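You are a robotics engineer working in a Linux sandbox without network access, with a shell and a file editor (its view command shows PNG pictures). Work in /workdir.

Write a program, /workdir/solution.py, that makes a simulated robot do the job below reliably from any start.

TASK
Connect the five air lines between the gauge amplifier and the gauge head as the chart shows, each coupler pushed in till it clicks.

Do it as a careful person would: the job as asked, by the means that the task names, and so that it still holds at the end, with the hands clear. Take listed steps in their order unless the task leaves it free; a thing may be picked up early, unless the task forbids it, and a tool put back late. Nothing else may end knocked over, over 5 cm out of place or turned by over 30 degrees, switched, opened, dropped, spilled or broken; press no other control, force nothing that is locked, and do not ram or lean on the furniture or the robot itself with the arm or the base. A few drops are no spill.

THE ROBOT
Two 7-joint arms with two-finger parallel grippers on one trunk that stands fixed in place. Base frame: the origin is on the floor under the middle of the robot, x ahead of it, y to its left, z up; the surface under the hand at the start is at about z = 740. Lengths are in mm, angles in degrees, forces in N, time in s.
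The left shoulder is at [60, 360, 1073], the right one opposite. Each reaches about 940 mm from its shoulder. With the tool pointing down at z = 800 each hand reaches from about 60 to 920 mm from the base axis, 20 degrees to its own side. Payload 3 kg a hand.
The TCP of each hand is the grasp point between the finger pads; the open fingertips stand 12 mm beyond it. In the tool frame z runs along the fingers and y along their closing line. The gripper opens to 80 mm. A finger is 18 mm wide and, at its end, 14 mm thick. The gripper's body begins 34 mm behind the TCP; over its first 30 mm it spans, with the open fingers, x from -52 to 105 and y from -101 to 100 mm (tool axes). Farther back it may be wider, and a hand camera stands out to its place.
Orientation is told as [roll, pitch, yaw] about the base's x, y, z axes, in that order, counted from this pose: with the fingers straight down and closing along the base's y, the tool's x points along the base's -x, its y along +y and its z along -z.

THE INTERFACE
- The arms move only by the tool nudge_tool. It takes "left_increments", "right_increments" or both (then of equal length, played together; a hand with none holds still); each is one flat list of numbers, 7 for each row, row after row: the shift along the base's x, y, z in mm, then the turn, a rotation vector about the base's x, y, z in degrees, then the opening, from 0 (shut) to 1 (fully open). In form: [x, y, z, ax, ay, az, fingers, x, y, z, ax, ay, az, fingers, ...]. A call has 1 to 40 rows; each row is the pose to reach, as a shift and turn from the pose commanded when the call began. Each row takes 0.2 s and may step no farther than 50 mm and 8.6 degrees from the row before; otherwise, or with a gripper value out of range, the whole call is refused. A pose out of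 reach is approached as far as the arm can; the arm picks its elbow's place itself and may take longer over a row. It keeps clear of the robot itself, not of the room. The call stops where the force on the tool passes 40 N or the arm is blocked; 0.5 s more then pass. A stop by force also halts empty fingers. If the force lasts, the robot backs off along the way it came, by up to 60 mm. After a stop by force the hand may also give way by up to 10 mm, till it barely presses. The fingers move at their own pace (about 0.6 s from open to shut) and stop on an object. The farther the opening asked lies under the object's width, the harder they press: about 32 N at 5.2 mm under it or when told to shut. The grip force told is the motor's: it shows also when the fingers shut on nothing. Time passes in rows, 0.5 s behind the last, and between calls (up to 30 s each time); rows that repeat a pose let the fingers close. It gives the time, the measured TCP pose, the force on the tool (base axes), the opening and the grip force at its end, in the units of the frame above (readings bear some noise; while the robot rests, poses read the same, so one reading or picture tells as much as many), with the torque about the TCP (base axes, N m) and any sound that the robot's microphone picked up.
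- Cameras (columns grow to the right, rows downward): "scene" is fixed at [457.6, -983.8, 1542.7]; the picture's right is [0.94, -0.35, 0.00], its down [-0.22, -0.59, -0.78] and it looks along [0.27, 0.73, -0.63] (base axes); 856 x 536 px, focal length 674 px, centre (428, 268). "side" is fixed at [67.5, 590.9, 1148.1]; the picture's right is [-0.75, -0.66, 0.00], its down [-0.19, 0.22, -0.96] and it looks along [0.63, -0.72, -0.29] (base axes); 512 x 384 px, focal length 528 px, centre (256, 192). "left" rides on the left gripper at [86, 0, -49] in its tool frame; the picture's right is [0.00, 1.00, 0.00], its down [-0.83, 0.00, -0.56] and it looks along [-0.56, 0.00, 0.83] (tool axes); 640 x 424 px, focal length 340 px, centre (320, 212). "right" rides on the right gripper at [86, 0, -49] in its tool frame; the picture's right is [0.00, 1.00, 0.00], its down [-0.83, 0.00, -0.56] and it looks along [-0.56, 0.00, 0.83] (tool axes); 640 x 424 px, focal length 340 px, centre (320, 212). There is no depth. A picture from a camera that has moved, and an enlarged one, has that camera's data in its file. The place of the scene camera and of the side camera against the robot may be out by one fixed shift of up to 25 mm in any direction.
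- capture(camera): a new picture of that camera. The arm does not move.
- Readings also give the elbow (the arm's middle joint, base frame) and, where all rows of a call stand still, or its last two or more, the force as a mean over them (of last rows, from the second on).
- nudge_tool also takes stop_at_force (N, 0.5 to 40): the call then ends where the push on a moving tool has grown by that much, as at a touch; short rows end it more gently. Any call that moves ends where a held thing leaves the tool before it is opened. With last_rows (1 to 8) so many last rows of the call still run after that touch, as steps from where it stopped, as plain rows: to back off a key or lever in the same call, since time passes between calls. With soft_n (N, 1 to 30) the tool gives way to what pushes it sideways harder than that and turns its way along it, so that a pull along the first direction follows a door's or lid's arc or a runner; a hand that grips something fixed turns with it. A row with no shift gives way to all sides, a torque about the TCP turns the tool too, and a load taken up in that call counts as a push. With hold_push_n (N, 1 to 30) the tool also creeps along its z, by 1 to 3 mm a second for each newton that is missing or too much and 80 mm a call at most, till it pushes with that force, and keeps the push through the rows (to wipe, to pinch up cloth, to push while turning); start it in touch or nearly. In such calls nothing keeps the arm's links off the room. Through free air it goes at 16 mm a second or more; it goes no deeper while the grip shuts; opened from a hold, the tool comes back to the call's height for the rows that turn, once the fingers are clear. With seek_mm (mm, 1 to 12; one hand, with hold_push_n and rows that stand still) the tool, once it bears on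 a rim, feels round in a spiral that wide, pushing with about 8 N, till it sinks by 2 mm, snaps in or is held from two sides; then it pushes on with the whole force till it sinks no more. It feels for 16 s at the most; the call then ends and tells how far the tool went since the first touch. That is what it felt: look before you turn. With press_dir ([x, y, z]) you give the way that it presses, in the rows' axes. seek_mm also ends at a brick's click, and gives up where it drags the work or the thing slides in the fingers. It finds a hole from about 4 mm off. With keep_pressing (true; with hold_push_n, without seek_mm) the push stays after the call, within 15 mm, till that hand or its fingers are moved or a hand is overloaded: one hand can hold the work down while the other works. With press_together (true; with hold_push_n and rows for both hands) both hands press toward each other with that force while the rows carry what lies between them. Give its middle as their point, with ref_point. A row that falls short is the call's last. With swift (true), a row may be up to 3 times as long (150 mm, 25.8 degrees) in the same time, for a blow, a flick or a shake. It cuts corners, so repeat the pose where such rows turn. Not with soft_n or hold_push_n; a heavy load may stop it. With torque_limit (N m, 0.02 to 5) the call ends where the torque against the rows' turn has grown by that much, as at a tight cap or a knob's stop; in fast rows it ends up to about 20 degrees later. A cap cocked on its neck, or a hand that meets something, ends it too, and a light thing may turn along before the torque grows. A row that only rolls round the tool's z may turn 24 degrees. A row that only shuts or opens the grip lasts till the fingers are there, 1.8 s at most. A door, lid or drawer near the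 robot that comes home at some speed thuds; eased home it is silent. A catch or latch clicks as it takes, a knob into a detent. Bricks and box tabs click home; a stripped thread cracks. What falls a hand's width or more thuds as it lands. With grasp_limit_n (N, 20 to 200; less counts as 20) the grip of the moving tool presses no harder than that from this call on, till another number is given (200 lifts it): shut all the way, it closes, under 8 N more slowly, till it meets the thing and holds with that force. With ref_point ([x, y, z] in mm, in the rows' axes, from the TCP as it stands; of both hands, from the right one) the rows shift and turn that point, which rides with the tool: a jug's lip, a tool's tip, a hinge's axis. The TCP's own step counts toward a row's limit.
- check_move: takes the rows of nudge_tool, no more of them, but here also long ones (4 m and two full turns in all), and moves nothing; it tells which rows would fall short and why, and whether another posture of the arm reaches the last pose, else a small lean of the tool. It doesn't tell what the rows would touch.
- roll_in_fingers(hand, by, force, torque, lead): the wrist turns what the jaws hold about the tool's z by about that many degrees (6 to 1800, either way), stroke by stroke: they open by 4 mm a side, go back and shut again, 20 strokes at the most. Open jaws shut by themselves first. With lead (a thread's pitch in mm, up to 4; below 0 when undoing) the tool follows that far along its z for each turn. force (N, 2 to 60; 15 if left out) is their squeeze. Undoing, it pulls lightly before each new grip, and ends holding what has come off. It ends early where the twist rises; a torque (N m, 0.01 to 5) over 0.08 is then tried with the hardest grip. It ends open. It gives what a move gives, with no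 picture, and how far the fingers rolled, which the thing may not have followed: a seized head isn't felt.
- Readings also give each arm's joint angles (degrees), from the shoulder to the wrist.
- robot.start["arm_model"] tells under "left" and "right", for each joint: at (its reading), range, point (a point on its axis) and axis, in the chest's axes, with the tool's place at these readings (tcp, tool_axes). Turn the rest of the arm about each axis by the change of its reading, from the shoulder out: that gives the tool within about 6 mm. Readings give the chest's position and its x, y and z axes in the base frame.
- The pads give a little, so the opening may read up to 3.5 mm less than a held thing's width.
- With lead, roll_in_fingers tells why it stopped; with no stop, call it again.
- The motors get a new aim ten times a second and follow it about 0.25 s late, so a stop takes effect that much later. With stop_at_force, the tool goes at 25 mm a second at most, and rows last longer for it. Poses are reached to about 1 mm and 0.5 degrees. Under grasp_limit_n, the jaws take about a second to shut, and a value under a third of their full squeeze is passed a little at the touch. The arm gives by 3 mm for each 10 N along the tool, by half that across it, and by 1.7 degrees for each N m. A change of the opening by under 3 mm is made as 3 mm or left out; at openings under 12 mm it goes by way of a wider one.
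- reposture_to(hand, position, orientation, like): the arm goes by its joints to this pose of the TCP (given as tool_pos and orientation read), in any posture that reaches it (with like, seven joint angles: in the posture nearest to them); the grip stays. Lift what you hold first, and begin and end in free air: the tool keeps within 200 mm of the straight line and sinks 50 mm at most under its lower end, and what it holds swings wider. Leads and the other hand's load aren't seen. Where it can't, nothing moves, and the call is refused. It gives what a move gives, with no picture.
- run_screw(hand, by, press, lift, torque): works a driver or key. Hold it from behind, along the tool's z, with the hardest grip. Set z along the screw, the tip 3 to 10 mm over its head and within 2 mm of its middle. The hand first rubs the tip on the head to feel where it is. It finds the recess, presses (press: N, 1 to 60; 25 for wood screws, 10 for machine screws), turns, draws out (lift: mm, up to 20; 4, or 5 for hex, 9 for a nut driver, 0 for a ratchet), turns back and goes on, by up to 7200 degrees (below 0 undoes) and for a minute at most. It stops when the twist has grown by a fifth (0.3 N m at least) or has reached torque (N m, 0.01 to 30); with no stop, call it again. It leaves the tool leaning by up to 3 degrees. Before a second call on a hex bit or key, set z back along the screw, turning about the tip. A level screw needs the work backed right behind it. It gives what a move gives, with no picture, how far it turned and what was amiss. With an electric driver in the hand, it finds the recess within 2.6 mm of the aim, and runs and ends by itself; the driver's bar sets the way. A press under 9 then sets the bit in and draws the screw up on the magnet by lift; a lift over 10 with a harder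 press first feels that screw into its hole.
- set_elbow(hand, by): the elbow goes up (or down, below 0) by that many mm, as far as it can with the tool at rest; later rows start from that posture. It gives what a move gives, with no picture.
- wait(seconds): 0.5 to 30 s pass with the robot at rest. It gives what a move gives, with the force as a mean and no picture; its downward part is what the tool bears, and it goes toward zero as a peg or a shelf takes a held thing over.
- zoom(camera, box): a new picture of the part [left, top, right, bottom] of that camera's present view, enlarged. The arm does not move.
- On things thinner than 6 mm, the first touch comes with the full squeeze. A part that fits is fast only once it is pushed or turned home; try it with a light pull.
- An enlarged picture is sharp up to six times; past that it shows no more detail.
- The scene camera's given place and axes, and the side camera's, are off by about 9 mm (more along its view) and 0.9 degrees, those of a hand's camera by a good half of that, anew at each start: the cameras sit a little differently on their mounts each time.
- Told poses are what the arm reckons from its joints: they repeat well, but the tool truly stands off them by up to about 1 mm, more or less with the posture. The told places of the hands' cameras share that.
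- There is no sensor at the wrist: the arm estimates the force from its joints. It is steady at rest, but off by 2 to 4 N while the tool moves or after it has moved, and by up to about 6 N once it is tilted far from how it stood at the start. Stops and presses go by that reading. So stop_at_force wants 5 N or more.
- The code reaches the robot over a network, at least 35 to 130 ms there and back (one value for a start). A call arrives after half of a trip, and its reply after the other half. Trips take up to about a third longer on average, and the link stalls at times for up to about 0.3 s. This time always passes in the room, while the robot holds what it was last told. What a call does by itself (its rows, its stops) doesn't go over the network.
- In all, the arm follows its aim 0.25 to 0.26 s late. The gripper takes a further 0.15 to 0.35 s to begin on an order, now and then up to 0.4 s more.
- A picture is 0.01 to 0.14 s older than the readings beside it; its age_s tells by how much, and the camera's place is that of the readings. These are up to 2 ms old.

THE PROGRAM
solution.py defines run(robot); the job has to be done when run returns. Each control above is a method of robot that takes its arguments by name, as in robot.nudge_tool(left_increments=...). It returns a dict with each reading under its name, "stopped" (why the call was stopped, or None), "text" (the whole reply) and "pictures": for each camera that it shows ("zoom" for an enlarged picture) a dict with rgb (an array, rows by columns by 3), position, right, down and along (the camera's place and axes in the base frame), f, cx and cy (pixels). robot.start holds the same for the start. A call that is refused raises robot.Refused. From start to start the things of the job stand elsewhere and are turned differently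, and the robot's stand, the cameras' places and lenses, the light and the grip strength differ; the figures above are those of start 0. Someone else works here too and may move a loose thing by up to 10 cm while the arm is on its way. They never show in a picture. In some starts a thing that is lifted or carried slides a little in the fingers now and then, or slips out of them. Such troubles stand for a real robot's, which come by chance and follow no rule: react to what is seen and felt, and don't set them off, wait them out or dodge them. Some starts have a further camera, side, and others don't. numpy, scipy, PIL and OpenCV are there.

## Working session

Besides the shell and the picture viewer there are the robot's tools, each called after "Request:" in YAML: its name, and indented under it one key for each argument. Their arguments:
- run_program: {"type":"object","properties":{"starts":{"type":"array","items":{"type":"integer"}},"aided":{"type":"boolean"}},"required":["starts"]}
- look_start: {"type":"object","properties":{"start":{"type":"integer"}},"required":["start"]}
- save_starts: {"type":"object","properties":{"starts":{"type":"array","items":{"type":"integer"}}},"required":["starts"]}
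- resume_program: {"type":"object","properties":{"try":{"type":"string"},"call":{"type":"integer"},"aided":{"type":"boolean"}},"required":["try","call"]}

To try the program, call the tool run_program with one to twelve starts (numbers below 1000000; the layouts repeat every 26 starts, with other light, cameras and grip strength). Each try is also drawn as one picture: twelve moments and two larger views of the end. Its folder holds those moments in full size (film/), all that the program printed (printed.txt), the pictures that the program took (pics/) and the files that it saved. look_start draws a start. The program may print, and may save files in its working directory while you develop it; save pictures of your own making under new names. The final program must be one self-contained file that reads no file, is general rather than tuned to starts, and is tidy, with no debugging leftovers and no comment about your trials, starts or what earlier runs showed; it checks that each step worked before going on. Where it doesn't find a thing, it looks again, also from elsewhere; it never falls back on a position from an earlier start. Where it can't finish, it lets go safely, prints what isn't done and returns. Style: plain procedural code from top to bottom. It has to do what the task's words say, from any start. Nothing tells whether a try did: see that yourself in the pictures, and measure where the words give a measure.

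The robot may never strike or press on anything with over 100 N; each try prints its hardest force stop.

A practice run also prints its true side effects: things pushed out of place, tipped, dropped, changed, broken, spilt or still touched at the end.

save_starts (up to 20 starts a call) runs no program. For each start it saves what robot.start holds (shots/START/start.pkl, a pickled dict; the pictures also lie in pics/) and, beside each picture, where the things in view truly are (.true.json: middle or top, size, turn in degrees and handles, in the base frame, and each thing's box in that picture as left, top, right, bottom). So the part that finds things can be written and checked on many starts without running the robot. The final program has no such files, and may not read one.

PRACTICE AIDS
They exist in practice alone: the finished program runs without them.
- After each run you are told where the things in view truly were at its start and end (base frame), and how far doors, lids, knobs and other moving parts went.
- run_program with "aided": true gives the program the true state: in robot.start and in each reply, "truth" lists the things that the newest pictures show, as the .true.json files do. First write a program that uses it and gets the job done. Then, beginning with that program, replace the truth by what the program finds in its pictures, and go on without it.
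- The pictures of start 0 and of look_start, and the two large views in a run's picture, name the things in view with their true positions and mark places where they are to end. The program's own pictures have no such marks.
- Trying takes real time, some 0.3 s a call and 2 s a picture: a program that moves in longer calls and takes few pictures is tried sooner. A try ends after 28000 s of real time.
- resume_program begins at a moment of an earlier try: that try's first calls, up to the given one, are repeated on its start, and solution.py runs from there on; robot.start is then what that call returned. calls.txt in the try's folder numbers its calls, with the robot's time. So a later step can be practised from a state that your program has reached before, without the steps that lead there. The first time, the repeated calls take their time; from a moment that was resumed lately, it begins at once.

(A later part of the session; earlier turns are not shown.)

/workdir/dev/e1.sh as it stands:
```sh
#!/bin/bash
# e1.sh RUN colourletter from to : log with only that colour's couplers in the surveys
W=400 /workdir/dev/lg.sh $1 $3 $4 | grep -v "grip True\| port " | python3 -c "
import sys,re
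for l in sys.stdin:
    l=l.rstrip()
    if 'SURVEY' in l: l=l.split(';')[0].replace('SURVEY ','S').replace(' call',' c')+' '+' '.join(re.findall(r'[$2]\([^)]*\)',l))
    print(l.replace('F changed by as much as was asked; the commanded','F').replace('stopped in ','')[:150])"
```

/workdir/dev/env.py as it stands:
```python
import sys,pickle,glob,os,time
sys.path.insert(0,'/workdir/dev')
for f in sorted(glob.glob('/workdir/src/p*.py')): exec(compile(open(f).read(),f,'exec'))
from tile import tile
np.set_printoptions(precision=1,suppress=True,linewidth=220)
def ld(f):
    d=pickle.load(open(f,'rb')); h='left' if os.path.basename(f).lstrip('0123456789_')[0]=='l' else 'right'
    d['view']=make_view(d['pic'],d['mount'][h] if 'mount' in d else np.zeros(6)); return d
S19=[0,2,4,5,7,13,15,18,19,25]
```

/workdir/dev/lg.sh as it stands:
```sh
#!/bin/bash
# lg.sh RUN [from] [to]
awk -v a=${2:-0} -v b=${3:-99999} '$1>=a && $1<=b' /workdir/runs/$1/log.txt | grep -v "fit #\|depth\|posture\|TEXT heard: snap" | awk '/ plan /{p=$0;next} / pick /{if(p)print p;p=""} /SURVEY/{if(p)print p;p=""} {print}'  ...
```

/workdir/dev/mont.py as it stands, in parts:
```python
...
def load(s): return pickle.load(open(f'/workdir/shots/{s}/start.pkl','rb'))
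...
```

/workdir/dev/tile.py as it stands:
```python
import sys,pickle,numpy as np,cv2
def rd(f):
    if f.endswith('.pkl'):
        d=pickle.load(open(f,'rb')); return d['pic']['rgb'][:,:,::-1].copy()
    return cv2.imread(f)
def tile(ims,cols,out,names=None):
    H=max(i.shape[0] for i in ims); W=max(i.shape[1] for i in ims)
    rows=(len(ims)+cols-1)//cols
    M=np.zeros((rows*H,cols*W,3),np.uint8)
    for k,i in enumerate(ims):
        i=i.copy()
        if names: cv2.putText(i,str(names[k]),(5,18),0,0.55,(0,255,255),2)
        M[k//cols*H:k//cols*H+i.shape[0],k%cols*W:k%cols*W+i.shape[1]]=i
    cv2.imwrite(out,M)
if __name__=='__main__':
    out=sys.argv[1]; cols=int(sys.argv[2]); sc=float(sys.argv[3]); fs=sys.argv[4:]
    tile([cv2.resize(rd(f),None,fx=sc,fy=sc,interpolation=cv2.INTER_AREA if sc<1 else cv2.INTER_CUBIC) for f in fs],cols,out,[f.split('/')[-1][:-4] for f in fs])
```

Request:
run_program:
  starts: [130,131,132,133,134,135,138,141,145,151,153,155]
  aided: true

```text
start 130: the program ran to its end; ended at 870 s after 397 calls; force stops 0; side effects: none; picture: runs/031_start130/film.png
truly, at the start (base frame, mm): blue air line middle [714.0, -218.0, 743.0]; blue coupler middle [692.0, 59.0, 747.0], turned -175.0 degrees; blue coupler middle [736.0, -496.0, 747.0], turned -176.0 degrees; red air line middle [514.0, -148.0, 743.0]; red coupler middle [521.0, 130.0, 747.0], turned 178.0 degrees; red coupler middle [507.0, -426.0, 747.0], turned 178.0 degrees; yellow air line middle [740.0, -54.0, 744.0]; yellow coupler middle [805.0, 212.0, 747.0], turned 168.0 degrees; yellow coupler middle [586.0, -263.0, 751.0], turned 118.0 degrees; green air line middle [587.0, -111.0, 743.0]; green coupler middle [587.0, 167.0, 747.0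], turned -180.0 degrees; green coupler middle [588.0, -389.0, 747.0], turned -180.0 degrees; white air line middle [647.0, -78.0, 743.0]; white coupler middle [657.0, 200.0, 747.0], turned 178.0 degrees; white coupler middle [638.0, -356.0, 747.0], turned 178.0 degrees; gauge amplifier middle [852.0, -19.0, 822.0], turned -79.0 degrees
truly, at the end (base frame, mm): blue air line middle [653.0, -109.0, 750.0]; blue coupler middle [784.0, 69.0, 768.0], turned 96.0 degrees; blue coupler middle [759.0, -282.0, 768.0], turned -96.0 degrees; red air line middle [662.0, -166.0, 757.0]; red coupler middle [789.0, 25.0, 768.0], turned 97.0 degrees; red coupler middle [751.0, -370.0, 767.0], turned -96.0 degrees; yellow air line middle [641.0, -108.0, 752.0]; yellow coupler middle [794.0, -18.0, 768.0], turned 96.0 degrees; yellow coupler middle [770.0, -195.0, 768.0], turned -96.0 degrees; green air line middle [643.0, -184.0, 752.0]; green coupler middle [798.0, -62.0, 768.0], turned 96.0 degrees; green coupler middle [755.0, -326.0, 768.0], turned -96.0 degrees; white air line middle [665.0, -118.0, 752.0]; white coupler middle [803.0, -105.0, 768.0], turned 96.0 degrees; white coupler middle [765.0, -238.0, 768.0], turned -96.0 degrees
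plugged 10 clicked 10 tries {'ya': 2, 'ba': 3} moved [('a', 32, -5), ('g', 1, 0)] real 1610

start 131: the program ran to its end; ended at 708 s after 316 calls; force stops 0; side effects: none; picture: runs/031_start131/film.png
truly, at the start (base frame, mm): blue air line middle [552.0, 86.0, 743.0]; blue coupler middle [550.0, 364.0, 747.0], turned -180.0 degrees; blue coupler middle [554.0, -192.0, 748.0], turned -178.0 degrees; red air line middle [477.0, 66.0, 743.0]; red coupler middle [475.0, 344.0, 747.0], turned -180.0 degrees; red coupler middle [479.0, -212.0, 747.0], turned -180.0 degrees; yellow air line middle [630.0, 92.0, 744.0]; yellow coupler middle [621.0, 368.0, 747.0], turned -178.0 degrees; yellow coupler middle [644.0, -183.0, 747.0], turned 179.0 degrees; green air line middle [626.0, 105.0, 743.0]; green coupler middle [667.0, 376.0, 747.0], turned 173.0 degrees; green coupler middle [600.0, -161.0, 747.0], turned -165.0 degrees; white air line middle [560.0, -59.0, 743.0]; white coupler middle [595.0, 217.0, 747.0], turned 173.0 degrees; white coupler middle [527.0, -335.0, 747.0], turned 173.0 degrees; gauge amplifier middle [800.0, 130.0, 820.0], turned -74.0 degrees
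truly, at the end (base frame, mm): blue air line middle [572.0, 14.0, 750.0]; blue coupler middle [692.0, 191.0, 768.0], turned 106.0 degrees; blue coupler middle [702.0, -136.0, 768.0], turned -97.0 degrees; red air line middle [581.0, -42.0, 756.0]; red coupler middle [705.0, 148.0, 768.0], turned 106.0 degrees; red coupler middle [691.0, -223.0, 768.0], turned -97.0 degrees; yellow air line middle [576.0, -4.0, 753.0]; yellow coupler middle [717.0, 106.0, 768.0], turned 106.0 degrees; yellow coupler middle [712.0, -49.0, 768.0], turned -97.0 degrees; green air line middle [581.0, -37.0, 749.0]; green coupler middle [729.0, 64.0, 768.0], turned 106.0 degrees; green coupler middle [696.0, -180.0, 768.0], turned -97.0 degrees; white air line middle [585.0, -20.0, 751.0]; white coupler middle [741.0, 22.0, 768.0], turned 106.0 degrees; white coupler middle [707.0, -92.0, 768.0], turned -97.0 degrees
plugged 10 clicked 10 tries {} moved [('a', 1, 0), ('g', 0, 0)] real 1396

start 132: the program ran to its end; ended at 906 s after 404 calls; force stops 0; side effects: none; picture: runs/031_start132/film.png
truly, at the start (base frame, mm): blue air line middle [630.0, -138.0, 743.0]; blue coupler middle [638.0, 139.0, 747.0], turned 178.0 degrees; blue coupler middle [655.0, -411.0, 747.0], turned -165.0 degrees; red air line middle [595.0, -286.0, 743.0]; red coupler middle [606.0, -10.0, 747.0], turned 176.0 degrees; red coupler middle [581.0, -558.0, 747.0], turned -170.0 degrees; yellow air line middle [686.0, -128.0, 743.0]; yellow coupler middle [695.0, 150.0, 747.0], turned 178.0 degrees; yellow coupler middle [677.0, -406.0, 747.0], turned 178.0 degrees; green air line middle [557.0, -225.0, 745.0]; green coupler middle [510.0, 49.0, 747.0], turned -168.0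 degrees; green coupler middle [620.0, -495.0, 747.0], turned -163.0 degrees; white air line middle [557.0, -200.0, 743.0]; white coupler middle [584.0, 73.0, 747.0], turned -180.0 degrees; white coupler middle [533.0, -472.0, 747.0], turned -180.0 degrees
truly, at the end (base frame, mm): blue air line middle [603.0, -111.0, 750.0]; blue coupler middle [737.0, 69.0, 768.0], turned 101.0 degrees; blue coupler middle [708.0, -270.0, 768.0], turned -98.0 degrees; red air line middle [609.0, -155.0, 751.0]; red coupler middle [745.0, 26.0, 768.0], turned 101.0 degrees; red coupler middle [695.0, -357.0, 768.0], turned -99.0 degrees; yellow air line middle [596.0, -105.0, 755.0]; yellow coupler middle [753.0, -17.0, 768.0], turned 97.0 degrees; yellow coupler middle [720.0, -183.0, 768.0], turned -97.0 degrees; green air line middle [605.0, -153.0, 755.0]; green coupler middle [761.0, -60.0, 768.0], turned 100.0 degrees; green coupler middle [701.0, -314.0, 768.0], turned -99.0 degrees; white air line middle [626.0, -121.0, 755.0]; white coupler middle [769.0, -103.0, 768.0], turned 100.0 degrees; white coupler middle [714.0, -227.0, 767.0], turned -98.0 degrees
plugged 10 clicked 10 tries {'yg': 4, 'ya': 2} moved [('g', 1, 0), ('a', 1, 0)] real 1889

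start 133: the program ran to its end; ended at 822 s after 369 calls; force stops 0; side effects: none; picture: runs/031_start133/film.png
truly, at the start (base frame, mm): blue air line middle [633.0, 52.0, 743.0]; blue coupler middle [636.0, 330.0, 747.0], turned 179.0 degrees; blue coupler middle [630.0, -226.0, 747.0], turned 179.0 degrees; red air line middle [468.0, 18.0, 743.0]; red coupler middle [467.0, 296.0, 747.0], turned -180.0 degrees; red coupler middle [468.0, -260.0, 747.0], turned -180.0 degrees; yellow air line middle [691.0, 111.0, 743.0]; yellow coupler middle [695.0, 389.0, 747.0], turned 179.0 degrees; yellow coupler middle [686.0, -167.0, 747.0], turned 179.0 degrees; green air line middle [515.0, 133.0, 743.0]; green coupler middle [518.0, 411.0, 747.0], turned 180.0 degrees; green coupler middle [514.0, -145.0, 747.0], turned 180.0 degrees; white air line middle [574.0, -16.0, 743.0]; white coupler middle [554.0, 261.0, 747.0], turned -176.0 degrees; white coupler middle [594.0, -294.0, 747.0], turned -176.0 degrees; gauge head middle [806.0, -82.0, 795.0], turned -86.0 degrees
truly, at the end (base frame, mm): blue air line middle [610.0, 84.0, 750.0]; blue coupler middle [726.0, 285.0, 768.0], turned 91.0 degrees; blue coupler middle [709.0, -89.0, 768.0], turned -87.0 degrees; red air line middle [627.0, 30.0, 758.0]; red coupler middle [727.0, 240.0, 767.0], turned 91.0 degrees; red coupler middle [715.0, -177.0, 768.0], turned -87.0 degrees; yellow air line middle [577.0, 84.0, 749.0]; yellow coupler middle [728.0, 197.0, 768.0], turned 91.0 degrees; yellow coupler middle [703.0, -1.0, 768.0], turned -86.0 degrees; green air line middle [591.0, 15.0, 752.0]; green coupler middle [729.0, 153.0, 768.0], turned 91.0 degrees; green coupler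 middle [712.0, -133.0, 768.0], turned -86.0 degrees; white air line middle [578.0, 24.0, 750.0]; white coupler middle [729.0, 109.0, 768.0], turned 91.0 degrees; white coupler middle [706.0, -45.0, 768.0], turned -86.0 degrees
plugged 10 clicked 10 tries {'ba': 2} moved [('g', 0, 0), ('a', 9, -5)] real 1630

start 134: the program ran to its end; ended at 1481 s after 615 calls; force stops 0; side effects: none; picture: runs/031_start134/film.png
truly, at the start (base frame, mm): blue air line middle [631.0, 131.0, 743.0]; blue coupler middle [614.0, 409.0, 747.0], turned -176.0 degrees; blue coupler middle [649.0, -146.0, 747.0], turned -176.0 degrees; red air line middle [481.0, -52.0, 743.0]; red coupler middle [479.0, 226.0, 747.0], turned -179.0 degrees; red coupler middle [484.0, -330.0, 747.0], turned -179.0 degrees; yellow air line middle [680.0, -73.0, 743.0]; yellow coupler middle [646.0, 202.0, 747.0], turned -174.0 degrees; yellow coupler middle [722.0, -347.0, 747.0], turned -171.0 degrees; green air line middle [537.0, -43.0, 743.0]; green coupler middle [541.0, 235.0, 747.0], turned 179.0 degrees; green coupler middle [535.0, -321.0, 747.0], turned 179.0 degrees; white air line middle [501.0, 114.0, 743.0]; white coupler middle [496.0, 392.0, 747.0], turned -179.0 degrees; white coupler middle [507.0, -164.0, 747.0], turned -179.0 degrees; gauge head middle [803.0, -150.0, 797.0], turned -98.0 degrees
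truly, at the end (base frame, mm): blue air line middle [591.0, 51.0, 750.0]; blue coupler middle [712.0, 220.0, 768.0], turned 94.0 degrees; blue coupler middle [707.0, -135.0, 768.0], turned -99.0 degrees; red air line middle [607.0, 2.0, 758.0]; red coupler middle [716.0, 176.0, 768.0], turned 94.0 degrees; red coupler middle [693.0, -222.0, 768.0], turned -99.0 degrees; yellow air line middle [621.0, 11.0, 754.0]; yellow coupler middle [719.0, 132.0, 768.0], turned 94.0 degrees; yellow coupler middle [719.0, -48.0, 769.0], turned 81.0 degrees; green air line middle [587.0, -7.0, 753.0]; green coupler middle [722.0, 88.0, 768.0], turned 94.0 degrees; green coupler middle [700.0, -179.0, 768.0], turned -98.0 degrees; white air line middle [576.0, -4.0, 752.0]; white coupler middle [725.0, 45.0, 768.0], turned 94.0 degrees; white coupler middle [713.0, -92.0, 768.0], turned -98.0 degrees
plugged 10 clicked 10 tries {'ya': 3, 'yg': 15, 'bg': 3} moved [('a', 0, 0), ('g', 3, 0)] real 2161

start 135: the program ran to its end; ended at 903 s after 390 calls; force stops 0; side effects: none; picture: runs/031_start135/film.png
truly, at the start (base frame, mm): blue air line middle [768.0, 81.0, 744.0]; blue coupler middle [835.0, 350.0, 747.0], turned 167.0 degrees; blue coupler middle [703.0, -188.0, 747.0], turned 160.0 degrees; red air line middle [470.0, -74.0, 743.0]; red coupler middle [477.0, 204.0, 747.0], turned 179.0 degrees; red coupler middle [463.0, -352.0, 747.0], turned 179.0 degrees; yellow air line middle [730.0, -137.0, 743.0]; yellow coupler middle [725.0, 141.0, 747.0], turned 178.0 degrees; yellow coupler middle [726.0, -415.0, 747.0], turned -180.0 degrees; green air line middle [632.0, -154.0, 743.0]; green coupler middle [651.0, 124.0, 747.0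], turned 176.0 degrees; green coupler middle [615.0, -431.0, 747.0], turned 176.0 degrees; white air line middle [619.0, -28.0, 743.0]; white coupler middle [662.0, 247.0, 747.0], turned 171.0 degrees; white coupler middle [577.0, -303.0, 747.0], turned 171.0 degrees; gauge amplifier middle [856.0, 82.0, 822.0], turned -89.0 degrees
truly, at the end (base frame, mm): blue air line middle [643.0, 10.0, 754.0]; blue coupler middle [770.0, 151.0, 768.0], turned 98.0 degrees; blue coupler middle [728.0, -184.0, 768.0], turned -91.0 degrees; red air line middle [642.0, -79.0, 755.0]; red coupler middle [777.0, 107.0, 768.0], turned 98.0 degrees; red coupler middle [728.0, -272.0, 767.0], turned -90.0 degrees; yellow air line middle [683.0, -70.0, 748.0]; yellow coupler middle [783.0, 64.0, 768.0], turned 98.0 degrees; yellow coupler middle [728.0, -96.0, 768.0], turned -90.0 degrees; green air line middle [637.0, -99.0, 749.0]; green coupler middle [789.0, 20.0, 768.0], turned 98.0 degrees; green coupler middle [728.0, -229.0, 768.0], turned -90.0 degrees; white air line middle [620.0, -81.0, 751.0]; white coupler middle [795.0, -23.0, 768.0], turned 98.0 degrees; white coupler middle [728.0, -141.0, 768.0], turned -90.0 degrees
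plugged 10 clicked 10 tries {'yg': 2, 'bg': 2, 'ga': 2} moved [('g', 1, 0), ('a', 16, 7)] real 1742

start 138: the program ran to its end; ended at 797 s after 355 calls; force stops 1, the hardest at 40 N; side effects: none; picture: runs/031_start138/film.png
truly, at the start (base frame, mm): blue air line middle [648.0, -148.0, 744.0]; blue coupler middle [622.0, 124.0, 747.0], turned 169.0 degrees; blue coupler middle [689.0, -423.0, 747.0], turned -172.0 degrees; red air line middle [542.0, 81.0, 743.0]; red coupler middle [607.0, 350.0, 747.0], turned 171.0 degrees; red coupler middle [477.0, -189.0, 747.0], turned 167.0 degrees; yellow air line middle [648.0, -11.0, 743.0]; yellow coupler middle [648.0, 264.0, 747.0], turned 179.0 degrees; yellow coupler middle [652.0, -286.0, 747.0], turned -167.0 degrees; green air line middle [476.0, -24.0, 743.0]; green coupler middle [484.0, 254.0, 747.0], turned 178.0 degrees; green coupler middle [468.0, -302.0, 747.0], turned 179.0 degrees; white air line middle [578.0, -22.0, 743.0]; white coupler middle [553.0, 255.0, 748.0], turned -176.0 degrees; white coupler middle [600.0, -299.0, 747.0], turned -176.0 degrees; gauge head middle [793.0, -187.0, 795.0], turned -92.0 degrees
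truly, at the end (base frame, mm): blue air line middle [608.0, -60.0, 751.0]; blue coupler middle [726.0, 143.0, 768.0], turned 106.0 degrees; blue coupler middle [696.0, -184.0, 768.0], turned -92.0 degrees; red air line middle [603.0, -84.0, 753.0]; red coupler middle [739.0, 101.0, 768.0], turned 107.0 degrees; red coupler middle [692.0, -271.0, 768.0], turned -93.0 degrees; yellow air line middle [676.0, -43.0, 755.0]; yellow coupler middle [752.0, 59.0, 768.0], turned -73.0 degrees; yellow coupler middle [699.0, -96.0, 768.0], turned -92.0 degrees; green air line middle [595.0, -100.0, 755.0]; green coupler middle [765.0, 17.0, 768.0], turned 107.0 degrees; green coupler middle [694.0, -228.0, 767.0], turned -92.0 degrees; white air line middle [600.0, -77.0, 752.0]; white coupler middle [778.0, -25.0, 768.0], turned 107.0 degrees; white coupler middle [697.0, -140.0, 768.0], turned -92.0 degrees
plugged 10 clicked 10 tries {'yg': 3} moved [('a', 2, 0), ('g', 0, 0)] real 1508

start 141: the program ran to its end; ended at 964 s after 428 calls; force stops 0; side effects: none; picture: runs/031_start141/film.png
truly, at the start (base frame, mm): blue air line middle [683.0, -80.0, 744.0]; blue coupler middle [630.0, 193.0, 747.0], turned -170.0 degrees; blue coupler middle [728.0, -353.0, 747.0], turned -179.0 degrees; red air line middle [496.0, -79.0, 743.0]; red coupler middle [487.0, 199.0, 747.0], turned -178.0 degrees; red coupler middle [505.0, -357.0, 747.0], turned -178.0 degrees; yellow air line middle [724.0, 81.0, 744.0]; yellow coupler middle [766.0, 355.0, 747.0], turned 162.0 degrees; yellow coupler middle [681.0, -193.0, 748.0], turned 164.0 degrees; green air line middle [531.0, 68.0, 743.0]; green coupler middle [530.0, 346.0, 747.0], turned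 -180.0 degrees; green coupler middle [533.0, -210.0, 747.0], turned -180.0 degrees; white air line middle [686.0, -94.0, 743.0]; white coupler middle [724.0, 180.0, 747.0], turned 173.0 degrees; white coupler middle [651.0, -367.0, 747.0], turned 179.0 degrees; gauge head middle [809.0, -134.0, 795.0], turned -85.0 degrees
truly, at the end (base frame, mm): blue air line middle [636.0, 18.0, 753.0]; blue coupler middle [742.0, 214.0, 768.0], turned -89.0 degrees; blue coupler middle [714.0, -141.0, 768.0], turned -85.0 degrees; red air line middle [631.0, -31.0, 760.0]; red coupler middle [743.0, 170.0, 768.0], turned 92.0 degrees; red coupler middle [720.0, -229.0, 768.0], turned -86.0 degrees; yellow air line middle [612.0, 13.0, 754.0]; yellow coupler middle [744.0, 126.0, 768.0], turned 92.0 degrees; yellow coupler middle [707.0, -54.0, 768.0], turned -84.0 degrees; green air line middle [600.0, -40.0, 751.0]; green coupler middle [745.0, 82.0, 768.0], turned 91.0 degrees; green coupler middle [717.0, -185.0, 768.0], turned -86.0 degrees; white air line middle [626.0, -14.0, 751.0]; white coupler middle [745.0, 38.0, 768.0], turned 91.0 degrees; white coupler middle [710.0, -98.0, 768.0], turned -85.0 degrees
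plugged 10 clicked 10 tries {'wa': 4, 'yg': 7, 'bg': 2} moved [('g', 1, 0), ('a', 3, 1)] real 1692

start 145: the program ran to its end; ended at 812 s after 372 calls; force stops 0; side effects: none; picture: runs/031_start145/film.png
truly, at the start (base frame, mm): blue air line middle [622.0, 70.0, 743.0]; blue coupler middle [620.0, 348.0, 747.0], turned -180.0 degrees; blue coupler middle [635.0, -207.0, 747.0], turned -172.0 degrees; red air line middle [514.0, 70.0, 743.0]; red coupler middle [543.0, 347.0, 747.0], turned 173.0 degrees; red coupler middle [485.0, -207.0, 747.0], turned 174.0 degrees; yellow air line middle [737.0, 94.0, 743.0]; yellow coupler middle [802.0, 365.0, 747.0], turned 165.0 degrees; yellow coupler middle [675.0, -178.0, 747.0], turned 169.0 degrees; green air line middle [578.0, -72.0, 743.0]; green coupler middle [513.0, 196.0, 749.0], turned -176.0 degrees; green coupler middle [642.0, -341.0, 747.0], turned -171.0 degrees; white air line middle [597.0, -58.0, 745.0]; white coupler middle [601.0, 214.0, 747.0], turned -170.0 degrees; white coupler middle [560.0, -331.0, 747.0], turned 175.0 degrees; gauge head middle [825.0, -135.0, 795.0], turned -90.0 degrees
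truly, at the end (base frame, mm): blue air line middle [620.0, 36.0, 749.0]; blue coupler middle [750.0, 209.0, 768.0], turned 97.0 degrees; blue coupler middle [728.0, -135.0, 768.0], turned -90.0 degrees; red air line middle [633.0, -28.0, 756.0]; red coupler middle [755.0, 166.0, 768.0], turned 97.0 degrees; red coupler middle [728.0, -223.0, 767.0], turned -90.0 degrees; yellow air line middle [609.0, 7.0, 751.0]; yellow coupler middle [760.0, 122.0, 768.0], turned 97.0 degrees; yellow coupler middle [728.0, -47.0, 768.0], turned -90.0 degrees; green air line middle [613.0, -53.0, 751.0]; green coupler middle [765.0, 78.0, 768.0], turned 96.0 degrees; green coupler middle [728.0, -179.0, 768.0], turned -90.0 degrees; white air line middle [620.0, -38.0, 750.0]; white coupler middle [769.0, 35.0, 768.0], turned 96.0 degrees; white coupler middle [728.0, -91.0, 768.0], turned -90.0 degrees
plugged 10 clicked 10 tries {} moved [('a', 32, -3), ('g', 0, 0)] real 1475

start 151: the program ran to its end; ended at 1570 s after 855 calls; force stops 2, the hardest at 40 N; side effects: none; picture: runs/031_start151/film.png
truly, at the start (base frame, mm): blue air line middle [634.0, 126.0, 743.0]; blue coupler middle [615.0, 403.0, 747.0], turned -176.0 degrees; blue coupler middle [654.0, -152.0, 747.0], turned -176.0 degrees; red air line middle [599.0, -35.0, 743.0]; red coupler middle [598.0, 243.0, 747.0], turned -180.0 degrees; red coupler middle [601.0, -313.0, 747.0], turned -180.0 degrees; yellow air line middle [726.0, 119.0, 743.0]; yellow coupler middle [701.0, 396.0, 747.0], turned -175.0 degrees; yellow coupler middle [750.0, -158.0, 747.0], turned -175.0 degrees; green air line middle [537.0, 60.0, 743.0]; green coupler middle [563.0, 337.0, 747.0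], turned 175.0 degrees; green coupler middle [512.0, -217.0, 747.0], turned 175.0 degrees; white air line middle [697.0, 7.0, 743.0]; white coupler middle [641.0, 279.0, 747.0], turned -168.0 degrees; white coupler middle [754.0, -265.0, 747.0], turned -168.0 degrees; gauge head middle [867.0, -82.0, 795.0], turned -90.0 degrees
truly, at the end (base frame, mm): blue air line middle [664.0, 105.0, 749.0]; blue coupler middle [779.0, 284.0, 768.0], turned 87.0 degrees; blue coupler middle [771.0, -83.0, 768.0], turned -90.0 degrees; red air line middle [679.0, 40.0, 751.0]; red coupler middle [776.0, 240.0, 768.0], turned 87.0 degrees; red coupler middle [771.0, -171.0, 768.0], turned -90.0 degrees; yellow air line middle [558.0, 92.0, 719.0]; yellow coupler middle [773.0, 196.0, 768.0], turned 86.0 degrees; yellow coupler middle [465.0, 39.0, 538.0], turned 126.0 degrees; green air line middle [642.0, 23.0, 753.0]; green coupler middle [771.0, 152.0, 768.0], turned 86.0 degrees; green coupler middle [771.0, -127.0, 768.0], turned -89.0 degrees; white air line middle [631.0, 52.0, 750.0]; white coupler middle [768.0, 108.0, 768.0], turned 86.0 degrees; white coupler middle [770.0, -39.0, 768.0], turned -90.0 degrees
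Not done: the yellow line is not connected to the gauge head.
plugged 9 clicked 9 tries {'yg': 15, 'wg': 7} moved [('a', 1, -1), ('g', 1, 0)] real 2244

start 153: the program ran to its end; ended at 776 s after 342 calls; force stops 0; side effects: none; picture: runs/031_start153/film.png
truly, at the start (base frame, mm): blue air line middle [619.0, 26.0, 743.0]; blue coupler middle [633.0, 301.0, 747.0], turned 177.0 degrees; blue coupler middle [607.0, -250.0, 747.0], turned -178.0 degrees; red air line middle [614.0, -146.0, 744.0]; red coupler middle [603.0, 129.0, 747.0], turned 169.0 degrees; red coupler middle [636.0, -422.0, 747.0], turned -177.0 degrees; yellow air line middle [719.0, 77.0, 743.0]; yellow coupler middle [740.0, 352.0, 747.0], turned 179.0 degrees; yellow coupler middle [635.0, -181.0, 750.0], turned 146.0 degrees; green air line middle [530.0, -24.0, 743.0]; green coupler middle [554.0, 253.0, 747.0], turned 175.0 degrees; green coupler middle [507.0, -301.0, 747.0], turned 175.0 degrees; white air line middle [722.0, -167.0, 743.0]; white coupler middle [698.0, 110.0, 747.0], turned -175.0 degrees; white coupler middle [748.0, -443.0, 747.0], turned -175.0 degrees; gauge head middle [841.0, -173.0, 795.0], turned -89.0 degrees
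truly, at the end (base frame, mm): blue air line middle [639.0, -13.0, 751.0]; blue coupler middle [777.0, 162.0, 768.0], turned 102.0 degrees; blue coupler middle [743.0, -175.0, 768.0], turned -89.0 degrees; red air line middle [656.0, -73.0, 752.0]; red coupler middle [786.0, 119.0, 768.0], turned 103.0 degrees; red coupler middle [745.0, -263.0, 768.0], turned -89.0 degrees; yellow air line middle [722.0, 29.0, 749.0]; yellow coupler middle [796.0, 76.0, 768.0], turned 103.0 degrees; yellow coupler middle [741.0, -87.0, 768.0], turned -89.0 degrees; green air line middle [641.0, -87.0, 752.0]; green coupler middle [805.0, 33.0, 768.0], turned 102.0 degrees; green coupler middle [744.0, -220.0, 767.0], turned -88.0 degrees; white air line middle [667.0, -85.0, 751.0]; white coupler middle [814.0, -10.0, 768.0], turned 102.0 degrees; white coupler middle [742.0, -131.0, 768.0], turned -89.0 degrees
plugged 10 clicked 10 tries {} moved [('g', 0, 0), ('a', 1, 0)] real 1440

start 155: the program ran to its end; ended at 1436 s after 673 calls; force stops 0; side effects: none; picture: runs/031_start155/film.png
truly, at the start (base frame, mm): blue air line middle [674.0, -152.0, 743.0]; blue coupler middle [698.0, 125.0, 747.0], turned 175.0 degrees; blue coupler middle [650.0, -429.0, 747.0], turned 175.0 degrees; red air line middle [467.0, -3.0, 743.0]; red coupler middle [475.0, 275.0, 747.0], turned 179.0 degrees; red coupler middle [460.0, -281.0, 747.0], turned 179.0 degrees; yellow air line middle [757.0, 22.0, 743.0]; yellow coupler middle [813.0, 293.0, 747.0], turned 169.0 degrees; yellow coupler middle [710.0, -252.0, 747.0], turned 170.0 degrees; green air line middle [548.0, 31.0, 743.0]; green coupler middle [522.0, 298.0, 747.0], turned -157.0 degrees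; green coupler middle [523.0, -242.0, 747.0], turned 179.0 degrees; white air line middle [541.0, -59.0, 744.0]; white coupler middle [512.0, 216.0, 747.0], turned -174.0 degrees; white coupler middle [555.0, -336.0, 747.0], turned -175.0 degrees; gauge head middle [825.0, -185.0, 795.0], turned -90.0 degrees
truly, at the end (base frame, mm): blue air line middle [627.0, -6.0, 752.0]; blue coupler middle [762.0, 176.0, 768.0], turned 102.0 degrees; blue coupler middle [727.0, -185.0, 768.0], turned -91.0 degrees; red air line middle [647.0, -70.0, 754.0]; red coupler middle [770.0, 133.0, 768.0], turned 101.0 degrees; red coupler middle [728.0, -273.0, 768.0], turned -90.0 degrees; yellow air line middle [703.0, 67.0, 758.0]; yellow coupler middle [778.0, 90.0, 769.0], turned -90.0 degrees; yellow coupler middle [726.0, -97.0, 768.0], turned -90.0 degrees; green air line middle [625.0, -89.0, 750.0]; green coupler middle [786.0, 46.0, 768.0], turned 101.0 degrees; green coupler middle [726.0, -229.0, 768.0], turned -90.0 degrees; white air line middle [642.0, -16.0, 750.0]; white coupler middle [795.0, 3.0, 768.0], turned 100.0 degrees; white coupler middle [728.0, -141.0, 768.0], turned -90.0 degrees
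plugged 10 clicked 10 tries {'yg': 2, 'ya': 12} moved [('a', 29, -3), ('g', 0, 0)] real 2234
```

```bash
cd /workdir && dev/e1.sh 031_start151 y 0 520 | head -70
```

```text
 23.1 box amp True [785.2 195. 767.6] -3.0 -0.5
 37.9 box head True [782.4 -84. 768.6] 0.0 -0.8
 41.9 chart [('b', 0, 2), ('r', 1, 4), ('y', 2, 0), ('g', 3, 3), ('w', 4, 1)]
 45.0 S#1 c 36 0 in y(752,-157,-82) y(700,398,89)
 59.7 STOP call 41 row 2 (right hand): F passed its limit at 40 N [(([ 685.2, -127.3, 754.5]), ([-0.3, -1.8, -0.4]))]
 63.3 RAKED right [ 763.3 -126.9 754.8] 32
 45.0 plan None
 68.9 S#2 c 47 0 in y(674,-161,-82) y(700,392,89)
 77.4 plan left sleeve rpy [-0. -1. 95.] z 754.6 open 26 cost 50
 82.8 pick yellow width 13.7 z 755.0
 82.8 tow to [675. 460. 755.] 555
 92.7 LAID yellow [674.8 460.5 785.7]
 99.4 S#5 c 62 0 in y(678,-83,-90) y(674,473,89)
 107.2 plan right sleeve rpy [ -0. -2. -92.] z 756.9 open 26 cost 10 direct
 112.5 pick yellow width 13.7 z 756.5
 120.5 grip False 13.7 [-10.3 0.2 7.9] -1.4/-8
 138.4 REGRIP 14.1 [ 812.6 -164.1 815.4]
 155.9 TEXT right hand out of reach, approached as far as the arm can: row 5 (row 5: the arm is stretched; short by 1.0 mm and 5.0 degrees)
 157.6 TEXT right hand out of reach, approached as far as the arm can: row 4 (row 4: the arm is stretched; short by 0.0 mm and 2.0 degrees)
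 168.5 PLUG yellow head False None
 188.5 LAID yellow [485.9 -3.3 787. ]
 208.0 S#12 c 107 0 in y(612,191,0) y(456,281,94)
 214.8 plan right hex rpy [ 0. -11. -0.] z 758.8 open 26 cost 20 direct
 220.4 pick yellow width 14.4 z 759.4
 232.0 grip False 14.4 [2.3 0.1 7. ] -15.5/-15
 247.1 REGRIP 14.4 [812.7 -79. 815.3]
 256.1 grip False 14.4 [-7. 0.1 6.8] -9.0/-15
 272.2 REGRIP 14.1 [812.4 -80. 814.5]
 286.7 TEXT right hand out of reach, approached as far as the arm can: row 6 (row 6: the arm is stretched; short by 0.0 mm and 4.0 degrees)
 288.6 TEXT right hand out of reach, approached as far as the arm can: row 2 (row 2: joint 4 at its end (1 is at the shoulder); short by 0.0 mm and 3.
 289.7 TEXT right hand out of reach, approached as far as the arm can: row 1 (row 1: joint 4 at its end (1 is at the shoulder); short by 4.0 mm and 0.
 290.6 TEXT right hand out of reach, approached as far as the arm can: row 2 (row 2: joint 4 at its end (1 is at the shoulder); short by 5.0 mm and 0.
 291.7 TEXT right hand out of reach, approached as far as the arm can: row 1 (row 1: joint 4 at its end (1 is at the shoulder); short by 7.0 mm and 0.
 292.6 PLUG yellow head False None
 292.6 TEXT right hand out of reach, approached as far as the arm can: row 1 (row 1: joint 4 at its end (1 is at the shoulder); short by 10.0 mm and 0
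 293.5 STOP call 144 row 6 (right hand): F [(([769. , 51.2, 762. ]), ([-1.5, -1.1, 3. ]))]
 298.1 LAID yellow [769.8 49.6 788.1]
 298.1 TEXT right hand out of reach, approached as far as the arm can: row 1 (row 1: joint 4 at its end (1 is at the shoulder); short by 14.0 mm and 0
 299.0 TEXT right hand out of reach, approached as far as the arm can: row 1 (row 1: joint 4 at its end (1 is at the shoulder); short by 22.0 mm and 0
 303.2 TEXT right hand out of reach, approached as far as the arm can: row 3 (row 3: joint 4 at its end (1 is at the shoulder); short by 45.0 mm and 2
 304.6 TEXT right hand out of reach, approached as far as the arm can: row 2 (row 2: joint 4 at its end (1 is at the shoulder); short by 42.0 mm and 1
 306.9 TEXT right hand out of reach, approached as far as the arm can: row 2 (row 2: joint 4 at its end (1 is at the shoulder); short by 37.0 mm and 2
 309.4 S#21 c 160 0 in y(620,36,7) y(441,155,100)
 312.7 TEXT right hand out of reach, approached as far as the arm can: row 1 (row 1: joint 4 at its end (1 is at the shoulder); short by 15.0 mm and 8
 313.9 TEXT right hand out of reach, approached as far as the arm can: row 1 (row 1: joint 4 at its end (1 is at the shoulder); short by 28.0 mm and 7
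 315.1 TEXT right hand out of reach, approached as far as the arm can: row 2 (row 2: joint 4 at its end (1 is at the shoulder); short by 6.0 mm and 1.
 316.2 TEXT right hand out of reach, approached as far as the arm can: row 2 (row 2: joint 4 at its end (1 is at the shoulder); short by 6.0 mm and 1.
 313.9 plan right sleeve rpy [ -0. -16. 3.] z 758.6 open 26 cost 9 direct
 319.7 pick yellow None
 319.7 TEXT right hand out of reach, approached as far as the arm can: row 2 (row 2: joint 4 at its end (1 is at the shoulder); short by 37.0 mm and 2
 321.2 TEXT right hand out of reach, approached as far as the arm can: row 2 (row 2: joint 4 at its end (1 is at the shoulder); short by 41.0 mm and 2
 324.3 TEXT right hand out of reach, approached as far as the arm can: row 2 (row 2: joint 4 at its end (1 is at the shoulder); short by 39.0 mm and 1
 327.4 TEXT right hand out of reach, approached as far as the arm can: row 2 (row 2: joint 4 at its end (1 is at the shoulder); short by 30.0 mm and 2
 329.9 S#24 c 181 0 in y(618,32,0) y(443,152,99)
 329.9 TEXT right hand out of reach, approached as far as the arm can: row 2 (row 2: joint 4 at its end (1 is at the shoulder); short by 28.0 mm and 6
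 332.2 TEXT right hand out of reach, approached as far as the arm can: row 1 (row 1: joint 4 at its end (1 is at the shoulder); short by 25.0 mm and 7
 333.4 TEXT right hand out of reach, approached as far as the arm can: row 1 (row 1: joint 4 at its end (1 is at the shoulder); short by 28.0 mm and 7
 334.5 TEXT right hand out of reach, approached as far as the arm can: row 2 (row 2: joint 4 at its end (1 is at the shoulder); short by 5.0 mm and 1.
 335.6 TEXT right hand out of reach, approached as far as the arm can: row 2 (row 2: joint 4 at its end (1 is at the shoulder); short by 5.0 mm and 1.
 333.4 plan right sleeve rpy [ 11. -8. -64.] z 758.9 open 26 cost 21 direct
 340.1 pick white None
 340.1 TEXT right hand out of reach, approached as far as the arm can: row 2 (row 2: joint 4 at its end (1 is at the shoulder); short by 34.0 mm and 1
 342.3 TEXT right hand out of reach, approached as far as the arm can: row 2 (row 2: joint 4 at its end (1 is at the shoulder); short by 42.0 mm and 2
 344.6 TEXT right hand out of reach, approached as far as the arm can: row 2 (row 2: joint 4 at its end (1 is at the shoulder); short by 39.0 mm and 1
 347.6 TEXT right hand out of reach, approached as far as the arm can: row 2 (row 2: joint 4 at its end (1 is at the shoulder); short by 29.0 mm and 2
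 350.9 S#27 c 203 0 in y(619,36,7) y(451,120,97)
 350.9 TEXT right hand out of reach, approached as far as the arm can: row 2 (row 2: joint 4 at its end (1 is at the shoulder); short by 29.0 mm and 6
 354.1 TEXT right hand out of reach, approached as far as the arm can: row 1 (row 1: joint 4 at its end (1 is at the shoulder); short by 24.0 mm and 7
 355.3 TEXT right hand out of reach, approached as far as the arm can: row 1 (row 1: joint 4 at its end (1 is at the shoulder); short by 32.0 mm and 7
 356.5 TEXT right hand out of reach, approached as far as the arm can: row 2 (row 2: joint 4 at its end (1 is at the shoulder); short by 5.0 mm and 1.
```

View /workdir/runs/031_start151/film.png

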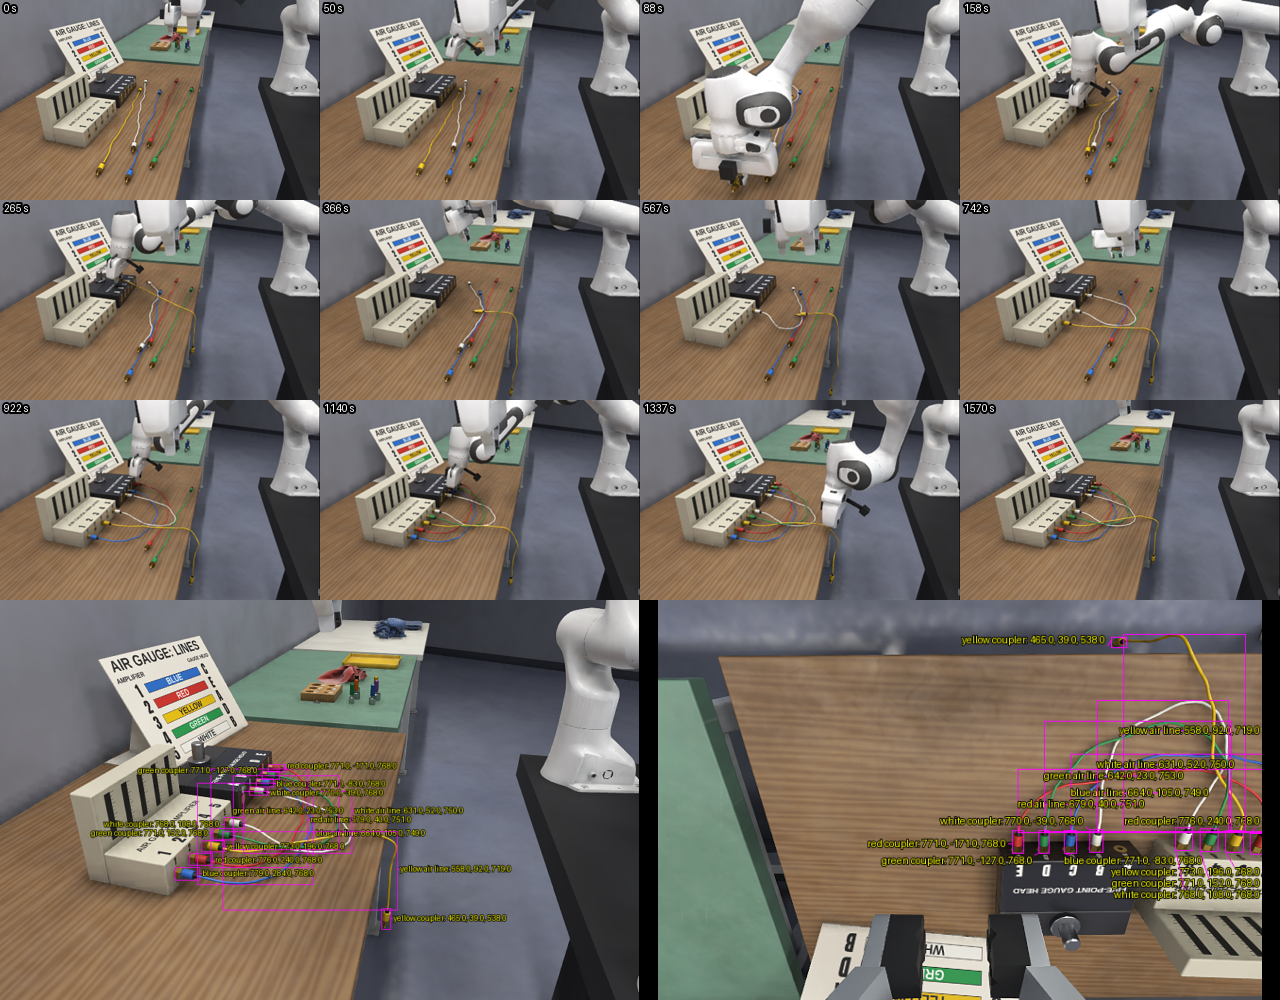

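```bash
cd /workdir && awk '$1>=138 && $1<=210' runs/031_start151/log.txt | sed 's/array//g; s/  */ /g; s/the force on the tool/F/; s/stopped in //'| cut -c1-170; dev/e1.sh 031_start151 y 690 1600 | grep -v "TEXT\|blue\|green\|red" | grep -A400 -m1 "9 in" | head -50; cd dev; python3 - <<'E'
from env import *
for f in sorted(glob.glob('/workdir/runs/031_start151/0[0-2]*.pkl')):
    d=pickle.load(open(f,'rb')); r=d['read']
    print(f[27:],r['time'],r['right_tool_pos'],r['right_joint angles'],[t['centre'] for t in d['truth'] if t['name']=='yellow coupler'])
E
```

```text
 138.4 REGRIP 14.1 [ 812.6 -164.1 815.4]
 148.9 port #10 yellow gauge head True [782.1 -39.8 768.6]
 148.9 fit #11 hand yellow [744.9 27.7 874.5] d [ 0.5 -0.3 1.6] c 0.98 err [-1. -0.3 0.6] yaw 1 tilt 4/6
 148.9 grip True 14.1 [-11.8 0.3 6.5] -3.9/-8
 155.9 depth 4.4 [ 0.2 -1.9 0. ] 14.1
 155.9 depth 4.4 [ 0.2 -1.9 0. ] 14.1
 155.9 TEXT right hand out of reach, approached as far as the arm can: row 5 (row 5: the arm is stretched; short by 1.0 mm and 5.0 degrees)
 157.6 depth -3.3 [ 0.6 -2.6 1.5] 14.1
 157.6 TEXT right hand out of reach, approached as far as the arm can: row 4 (row 4: the arm is stretched; short by 0.0 mm and 2.0 degrees)
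 159.1 depth -8.1 [-1.7 -1.9 -0.4] 14.1
 168.5 PLUG yellow gauge head False None
 188.5 LAID yellow [485.9 -3.3 787. ]
 208.0 SURVEY #12 call 107 0 in; b(654,-150,-82|1.0) b(614,402,89|1.0) g(511,-216,-97|1.1) g(563,335,82|1.0) r(594,242,89|0.9) r(602,-315,-90|0.9) w(618,278,82|1.1) w(736
 208.0 posture yellow gauge head ['right', -15, 0, 12]
 208.0 plan right hex rpy [ 0. -15. 0.] z 758.5 open 26 cost 29 direct
1166.2 S#84 c 639 9 in y(426,160,152)
1170.7 plan left hose rpy [ 0. 0. -15.] z 752.8 open 16 cost 93
1181.5 pick hose yellow None
1205.5 S#85 c 660 9 in y(468,206,81)
1209.9 plan left hose rpy [ 0. 0. -9.] z 752.8 open 16 cost 101
1220.4 pick hose yellow None
1244.2 S#86 c 681 9 in y(462,208,90)
1248.6 plan left hose rpy [ 0. 0. -12.] z 752.8 open 16 cost 101
1259.1 pick hose yellow None
1283.2 S#87 c 702 9 in y(426,160,152)
1287.3 plan left hose rpy [ 0. 0. 11.] z 752.8 open 16 cost 91
1294.5 pick hose yellow width 3.0 at [477.6 135.3 752.5]
1294.5 tow to [585. 140. 752.5] 108
1306.0 LAID yellow [566.3 139.3 788.2]
1329.6 S#88 c 725 9 in y(459,195,91)
1333.8 plan left hose rpy [ 0. 0. -10.] z 752.8 open 16 cost 97
1344.3 pick hose yellow None
1367.5 S#89 c 746 9 in y(465,205,83)
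1371.5 plan left hose rpy [ 0. 0. -8.] z 752.8 open 16 cost 100
1381.6 pick hose yellow None
1404.7 S#90 c 767 9 in y(469,203,76)
1408.6 plan left hose rpy [ 0. 0. 13.] z 752.8 open 16 cost 97
1415.9 pick hose yellow width 2.6 at [473.5 128.1 752.8]
1415.9 tow to [525. 40. 752.8] 147
1427.0 LAID yellow [515.8 55. 788. ]
1450.6 S#91 c 790 9 in y(466,108,88)
1454.7 plan left hose rpy [ 0. 0. -3.] z 752.8 open 24 cost 122
1465.3 pick hose yellow None
1490.7 S#92 c 812 9 in y(469,109,84)
1494.8 plan left hose rpy [ 0. 0. -1.] z 752.8 open 24 cost 123
1505.4 pick hose yellow None
1529.2 S#93 c 833 9 in y(463,139,92)
1537.0 STOP call 838 row 7 (left hand): F passed its limit at 40 N [(([742. , 197.9, 755. ]), ([ 0.4, -0.7, 0.1]))]
1533.4 plan left hose rpy [0. 0. 0.] z 752.8 open 16 cost 108
1543.8 pick hose yellow None
1567.2 S#94 c 854 9 in y(464,136,91)
001_survey.pkl 45.0 [550.3, -270.4, 1159.9] [3.8, -6.4, 5.7, 111.4, 1.9, 82.8, 9.0] [[701.0, 396.0, 747.0], [750.0, -158.0, 747.0]]
002_survey.pkl 68.9 [549.8, -269.7, 1159.5] [7.2, -6.5, 2.6, 111.5, 1.5, 82.7, 9.6] [[701.0, 390.0, 748.0], [673.0, -162.0, 747.0]]
003_fit1.pkl 74.9 [500.5, -449.5, 1120.5] [-1.6, -14.4, -8.5, 125.5, -3.6, 76.6, -8.7] [[701.0, 390.0, 748.0], [673.0, -162.0, 747.0]]
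004_fit2.pkl 77.4 [500.3, -449.7, 1120.6] [-1.6, -14.5, -8.5, 125.5, -3.6, 76.6, -8.7] [[701.0, 390.0, 748.0], [673.0, -162.0, 747.0]]
005_survey.pkl 99.4 [549.3, -270.2, 1159.8] [6.8, -6.5, 2.9, 111.4, 1.8, 82.9, 9.2] [[675.0, 473.0, 747.0], [677.0, -82.0, 748.0]]
006_fit1.pkl 104.8 [679.7, -132.7, 912.0] [13.3, 28.0, 3.5, 105.9, 29.2, 43.7, 85.4] [[675.0, 473.0, 747.0], [677.0, -82.0, 748.0]]
007_fit2.pkl 107.2 [676.1, -70.8, 792.0] [35.7, 45.7, -11.8, 94.6, 12.8, 41.0, 111.5] [[675.0, 473.0, 747.0], [677.0, -82.0, 748.0]]
008_port.pkl 120.5 [733.2, 28.6, 881.7] [27.2, 55.9, 4.8, 60.1, -4.6, 64.1, 32.0] [[673.0, 488.0, 748.0], [744.0, 28.0, 872.0]]
009_hand.pkl 120.5 [733.2, 28.6, 881.7] [27.2, 55.9, 4.8, 60.1, -4.6, 64.1, 32.0] [[673.0, 488.0, 748.0], [744.0, 28.0, 872.0]]
010_port.pkl 148.9 [732.7, 28.1, 880.2] [29.4, 50.6, 1.9, 71.5, -7.1, 51.5, 34.8] [[658.0, 309.0, 748.0], [746.0, 28.0, 874.0]]
011_hand.pkl 148.9 [732.7, 28.1, 880.2] [29.4, 50.6, 1.9, 71.5, -7.1, 51.5, 34.8] [[658.0, 309.0, 748.0], [746.0, 28.0, 874.0]]
012_survey.pkl 208.0 [659.7, -149.5, 1160.3] [13.3, 19.8, 6.6, 77.4, 0.5, 90.5, 19.6] [[611.0, 192.0, 752.0], [479.0, 113.0, 332.0]]
013_fit1.pkl 212.6 [613.0, 191.2, 909.1] [43.0, 47.4, 5.4, 74.1, -20.1, 50.0, 58.3] [[611.0, 192.0, 752.0], [450.0, 219.0, 327.0]]
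014_fit2.pkl 214.8 [603.9, 191.8, 793.7] [46.7, 58.8, 0.9, 70.5, -19.8, 44.8, 73.8] [[611.0, 192.0, 752.0], [444.0, 235.0, 329.0]]
015_port.pkl 232.0 [745.9, 24.7, 880.3] [26.1, 49.6, 5.7, 75.5, -17.0, 43.1, 40.6] [[743.0, 25.0, 872.0], [458.0, 96.0, 503.0]]
016_hand.pkl 232.0 [745.9, 24.7, 880.3] [26.1, 49.6, 5.7, 75.5, -17.0, 43.1, 40.6] [[743.0, 25.0, 872.0], [458.0, 96.0, 503.0]]
017_port.pkl 256.1 [732.5, 72.1, 880.3] [29.5, 52.8, 6.5, 69.6, -18.3, 46.4, 44.2] [[739.0, 72.0, 873.0], [465.0, 12.0, 495.0]]
018_hand.pkl 256.1 [732.5, 72.1, 880.3] [29.5, 52.8, 6.5, 69.6, -18.3, 46.4, 44.2] [[739.0, 72.0, 873.0], [465.0, 12.0, 495.0]]
019_port.pkl 279.7 [732.8, 24.6, 879.7] [26.9, 47.3, 5.1, 79.7, -17.1, 41.4, 41.8] [[741.0, 24.0, 873.0], [466.0, -10.0, 493.0]]
020_hand.pkl 279.7 [732.8, 24.6, 879.7] [26.9, 47.3, 5.1, 79.7, -17.1, 41.4, 41.8] [[741.0, 24.0, 873.0], [466.0, -10.0, 493.0]]
021_survey.pkl 309.4 [773.5, 49.2, 925.1] [27.4, 85.8, 77.8, 5.5, -80.8, 85.0, 31.8] [[617.0, 36.0, 749.0], [460.0, 22.0, 332.0]]
022_fit1.pkl 312.7 [663.2, 24.8, 913.4] [26.6, 85.4, 97.1, 5.2, -86.7, 115.2, 27.2] [[617.0, 36.0, 749.0], [460.0, 22.0, 332.0]]
023_fit2.pkl 313.9 [663.2, 24.8, 913.2] [26.6, 85.4, 97.1, 5.2, -86.6, 115.2, 27.2] [[617.0, 36.0, 749.0], [460.0, 22.0, 332.0]]
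024_survey.pkl 329.9 [667.3, 15.2, 951.6] [25.5, 82.4, 98.9, 6.1, -88.9, 117.9, 27.9] [[617.0, 36.0, 749.0], [460.0, 22.0, 332.0]]
025_fit1.pkl 332.2 [669.3, 11.0, 951.6] [25.5, 82.3, 98.7, 5.4, -88.8, 117.8, 28.1] [[617.0, 36.0, 749.0], [460.0, 22.0, 332.0]]
026_fit2.pkl 333.4 [671.4, 9.5, 951.1] [24.6, 82.4, 98.6, 6.7, -88.6, 117.9, 29.1] [[617.0, 36.0, 749.0], [460.0, 22.0, 332.0]]
027_survey.pkl 350.9 [676.7, -12.4, 992.9] [23.2, 78.8, 96.7, 6.1, -86.8, 120.8, 30.0] [[617.0, 36.0, 749.0], [460.0, 22.0, 332.0]]
028_fit1.pkl 354.1 [681.1, -20.6, 991.0] [22.1, 79.0, 96.7, 6.6, -86.3, 120.9, 31.5] [[617.0, 36.0, 749.0], [460.0, 22.0, 332.0]]
029_fit2.pkl 355.3 [682.5, -21.4, 990.0] [22.0, 79.2, 98.3, 6.6, -87.8, 120.7, 31.9] [[617.0, 36.0, 749.0], [460.0, 22.0, 332.0]]
```

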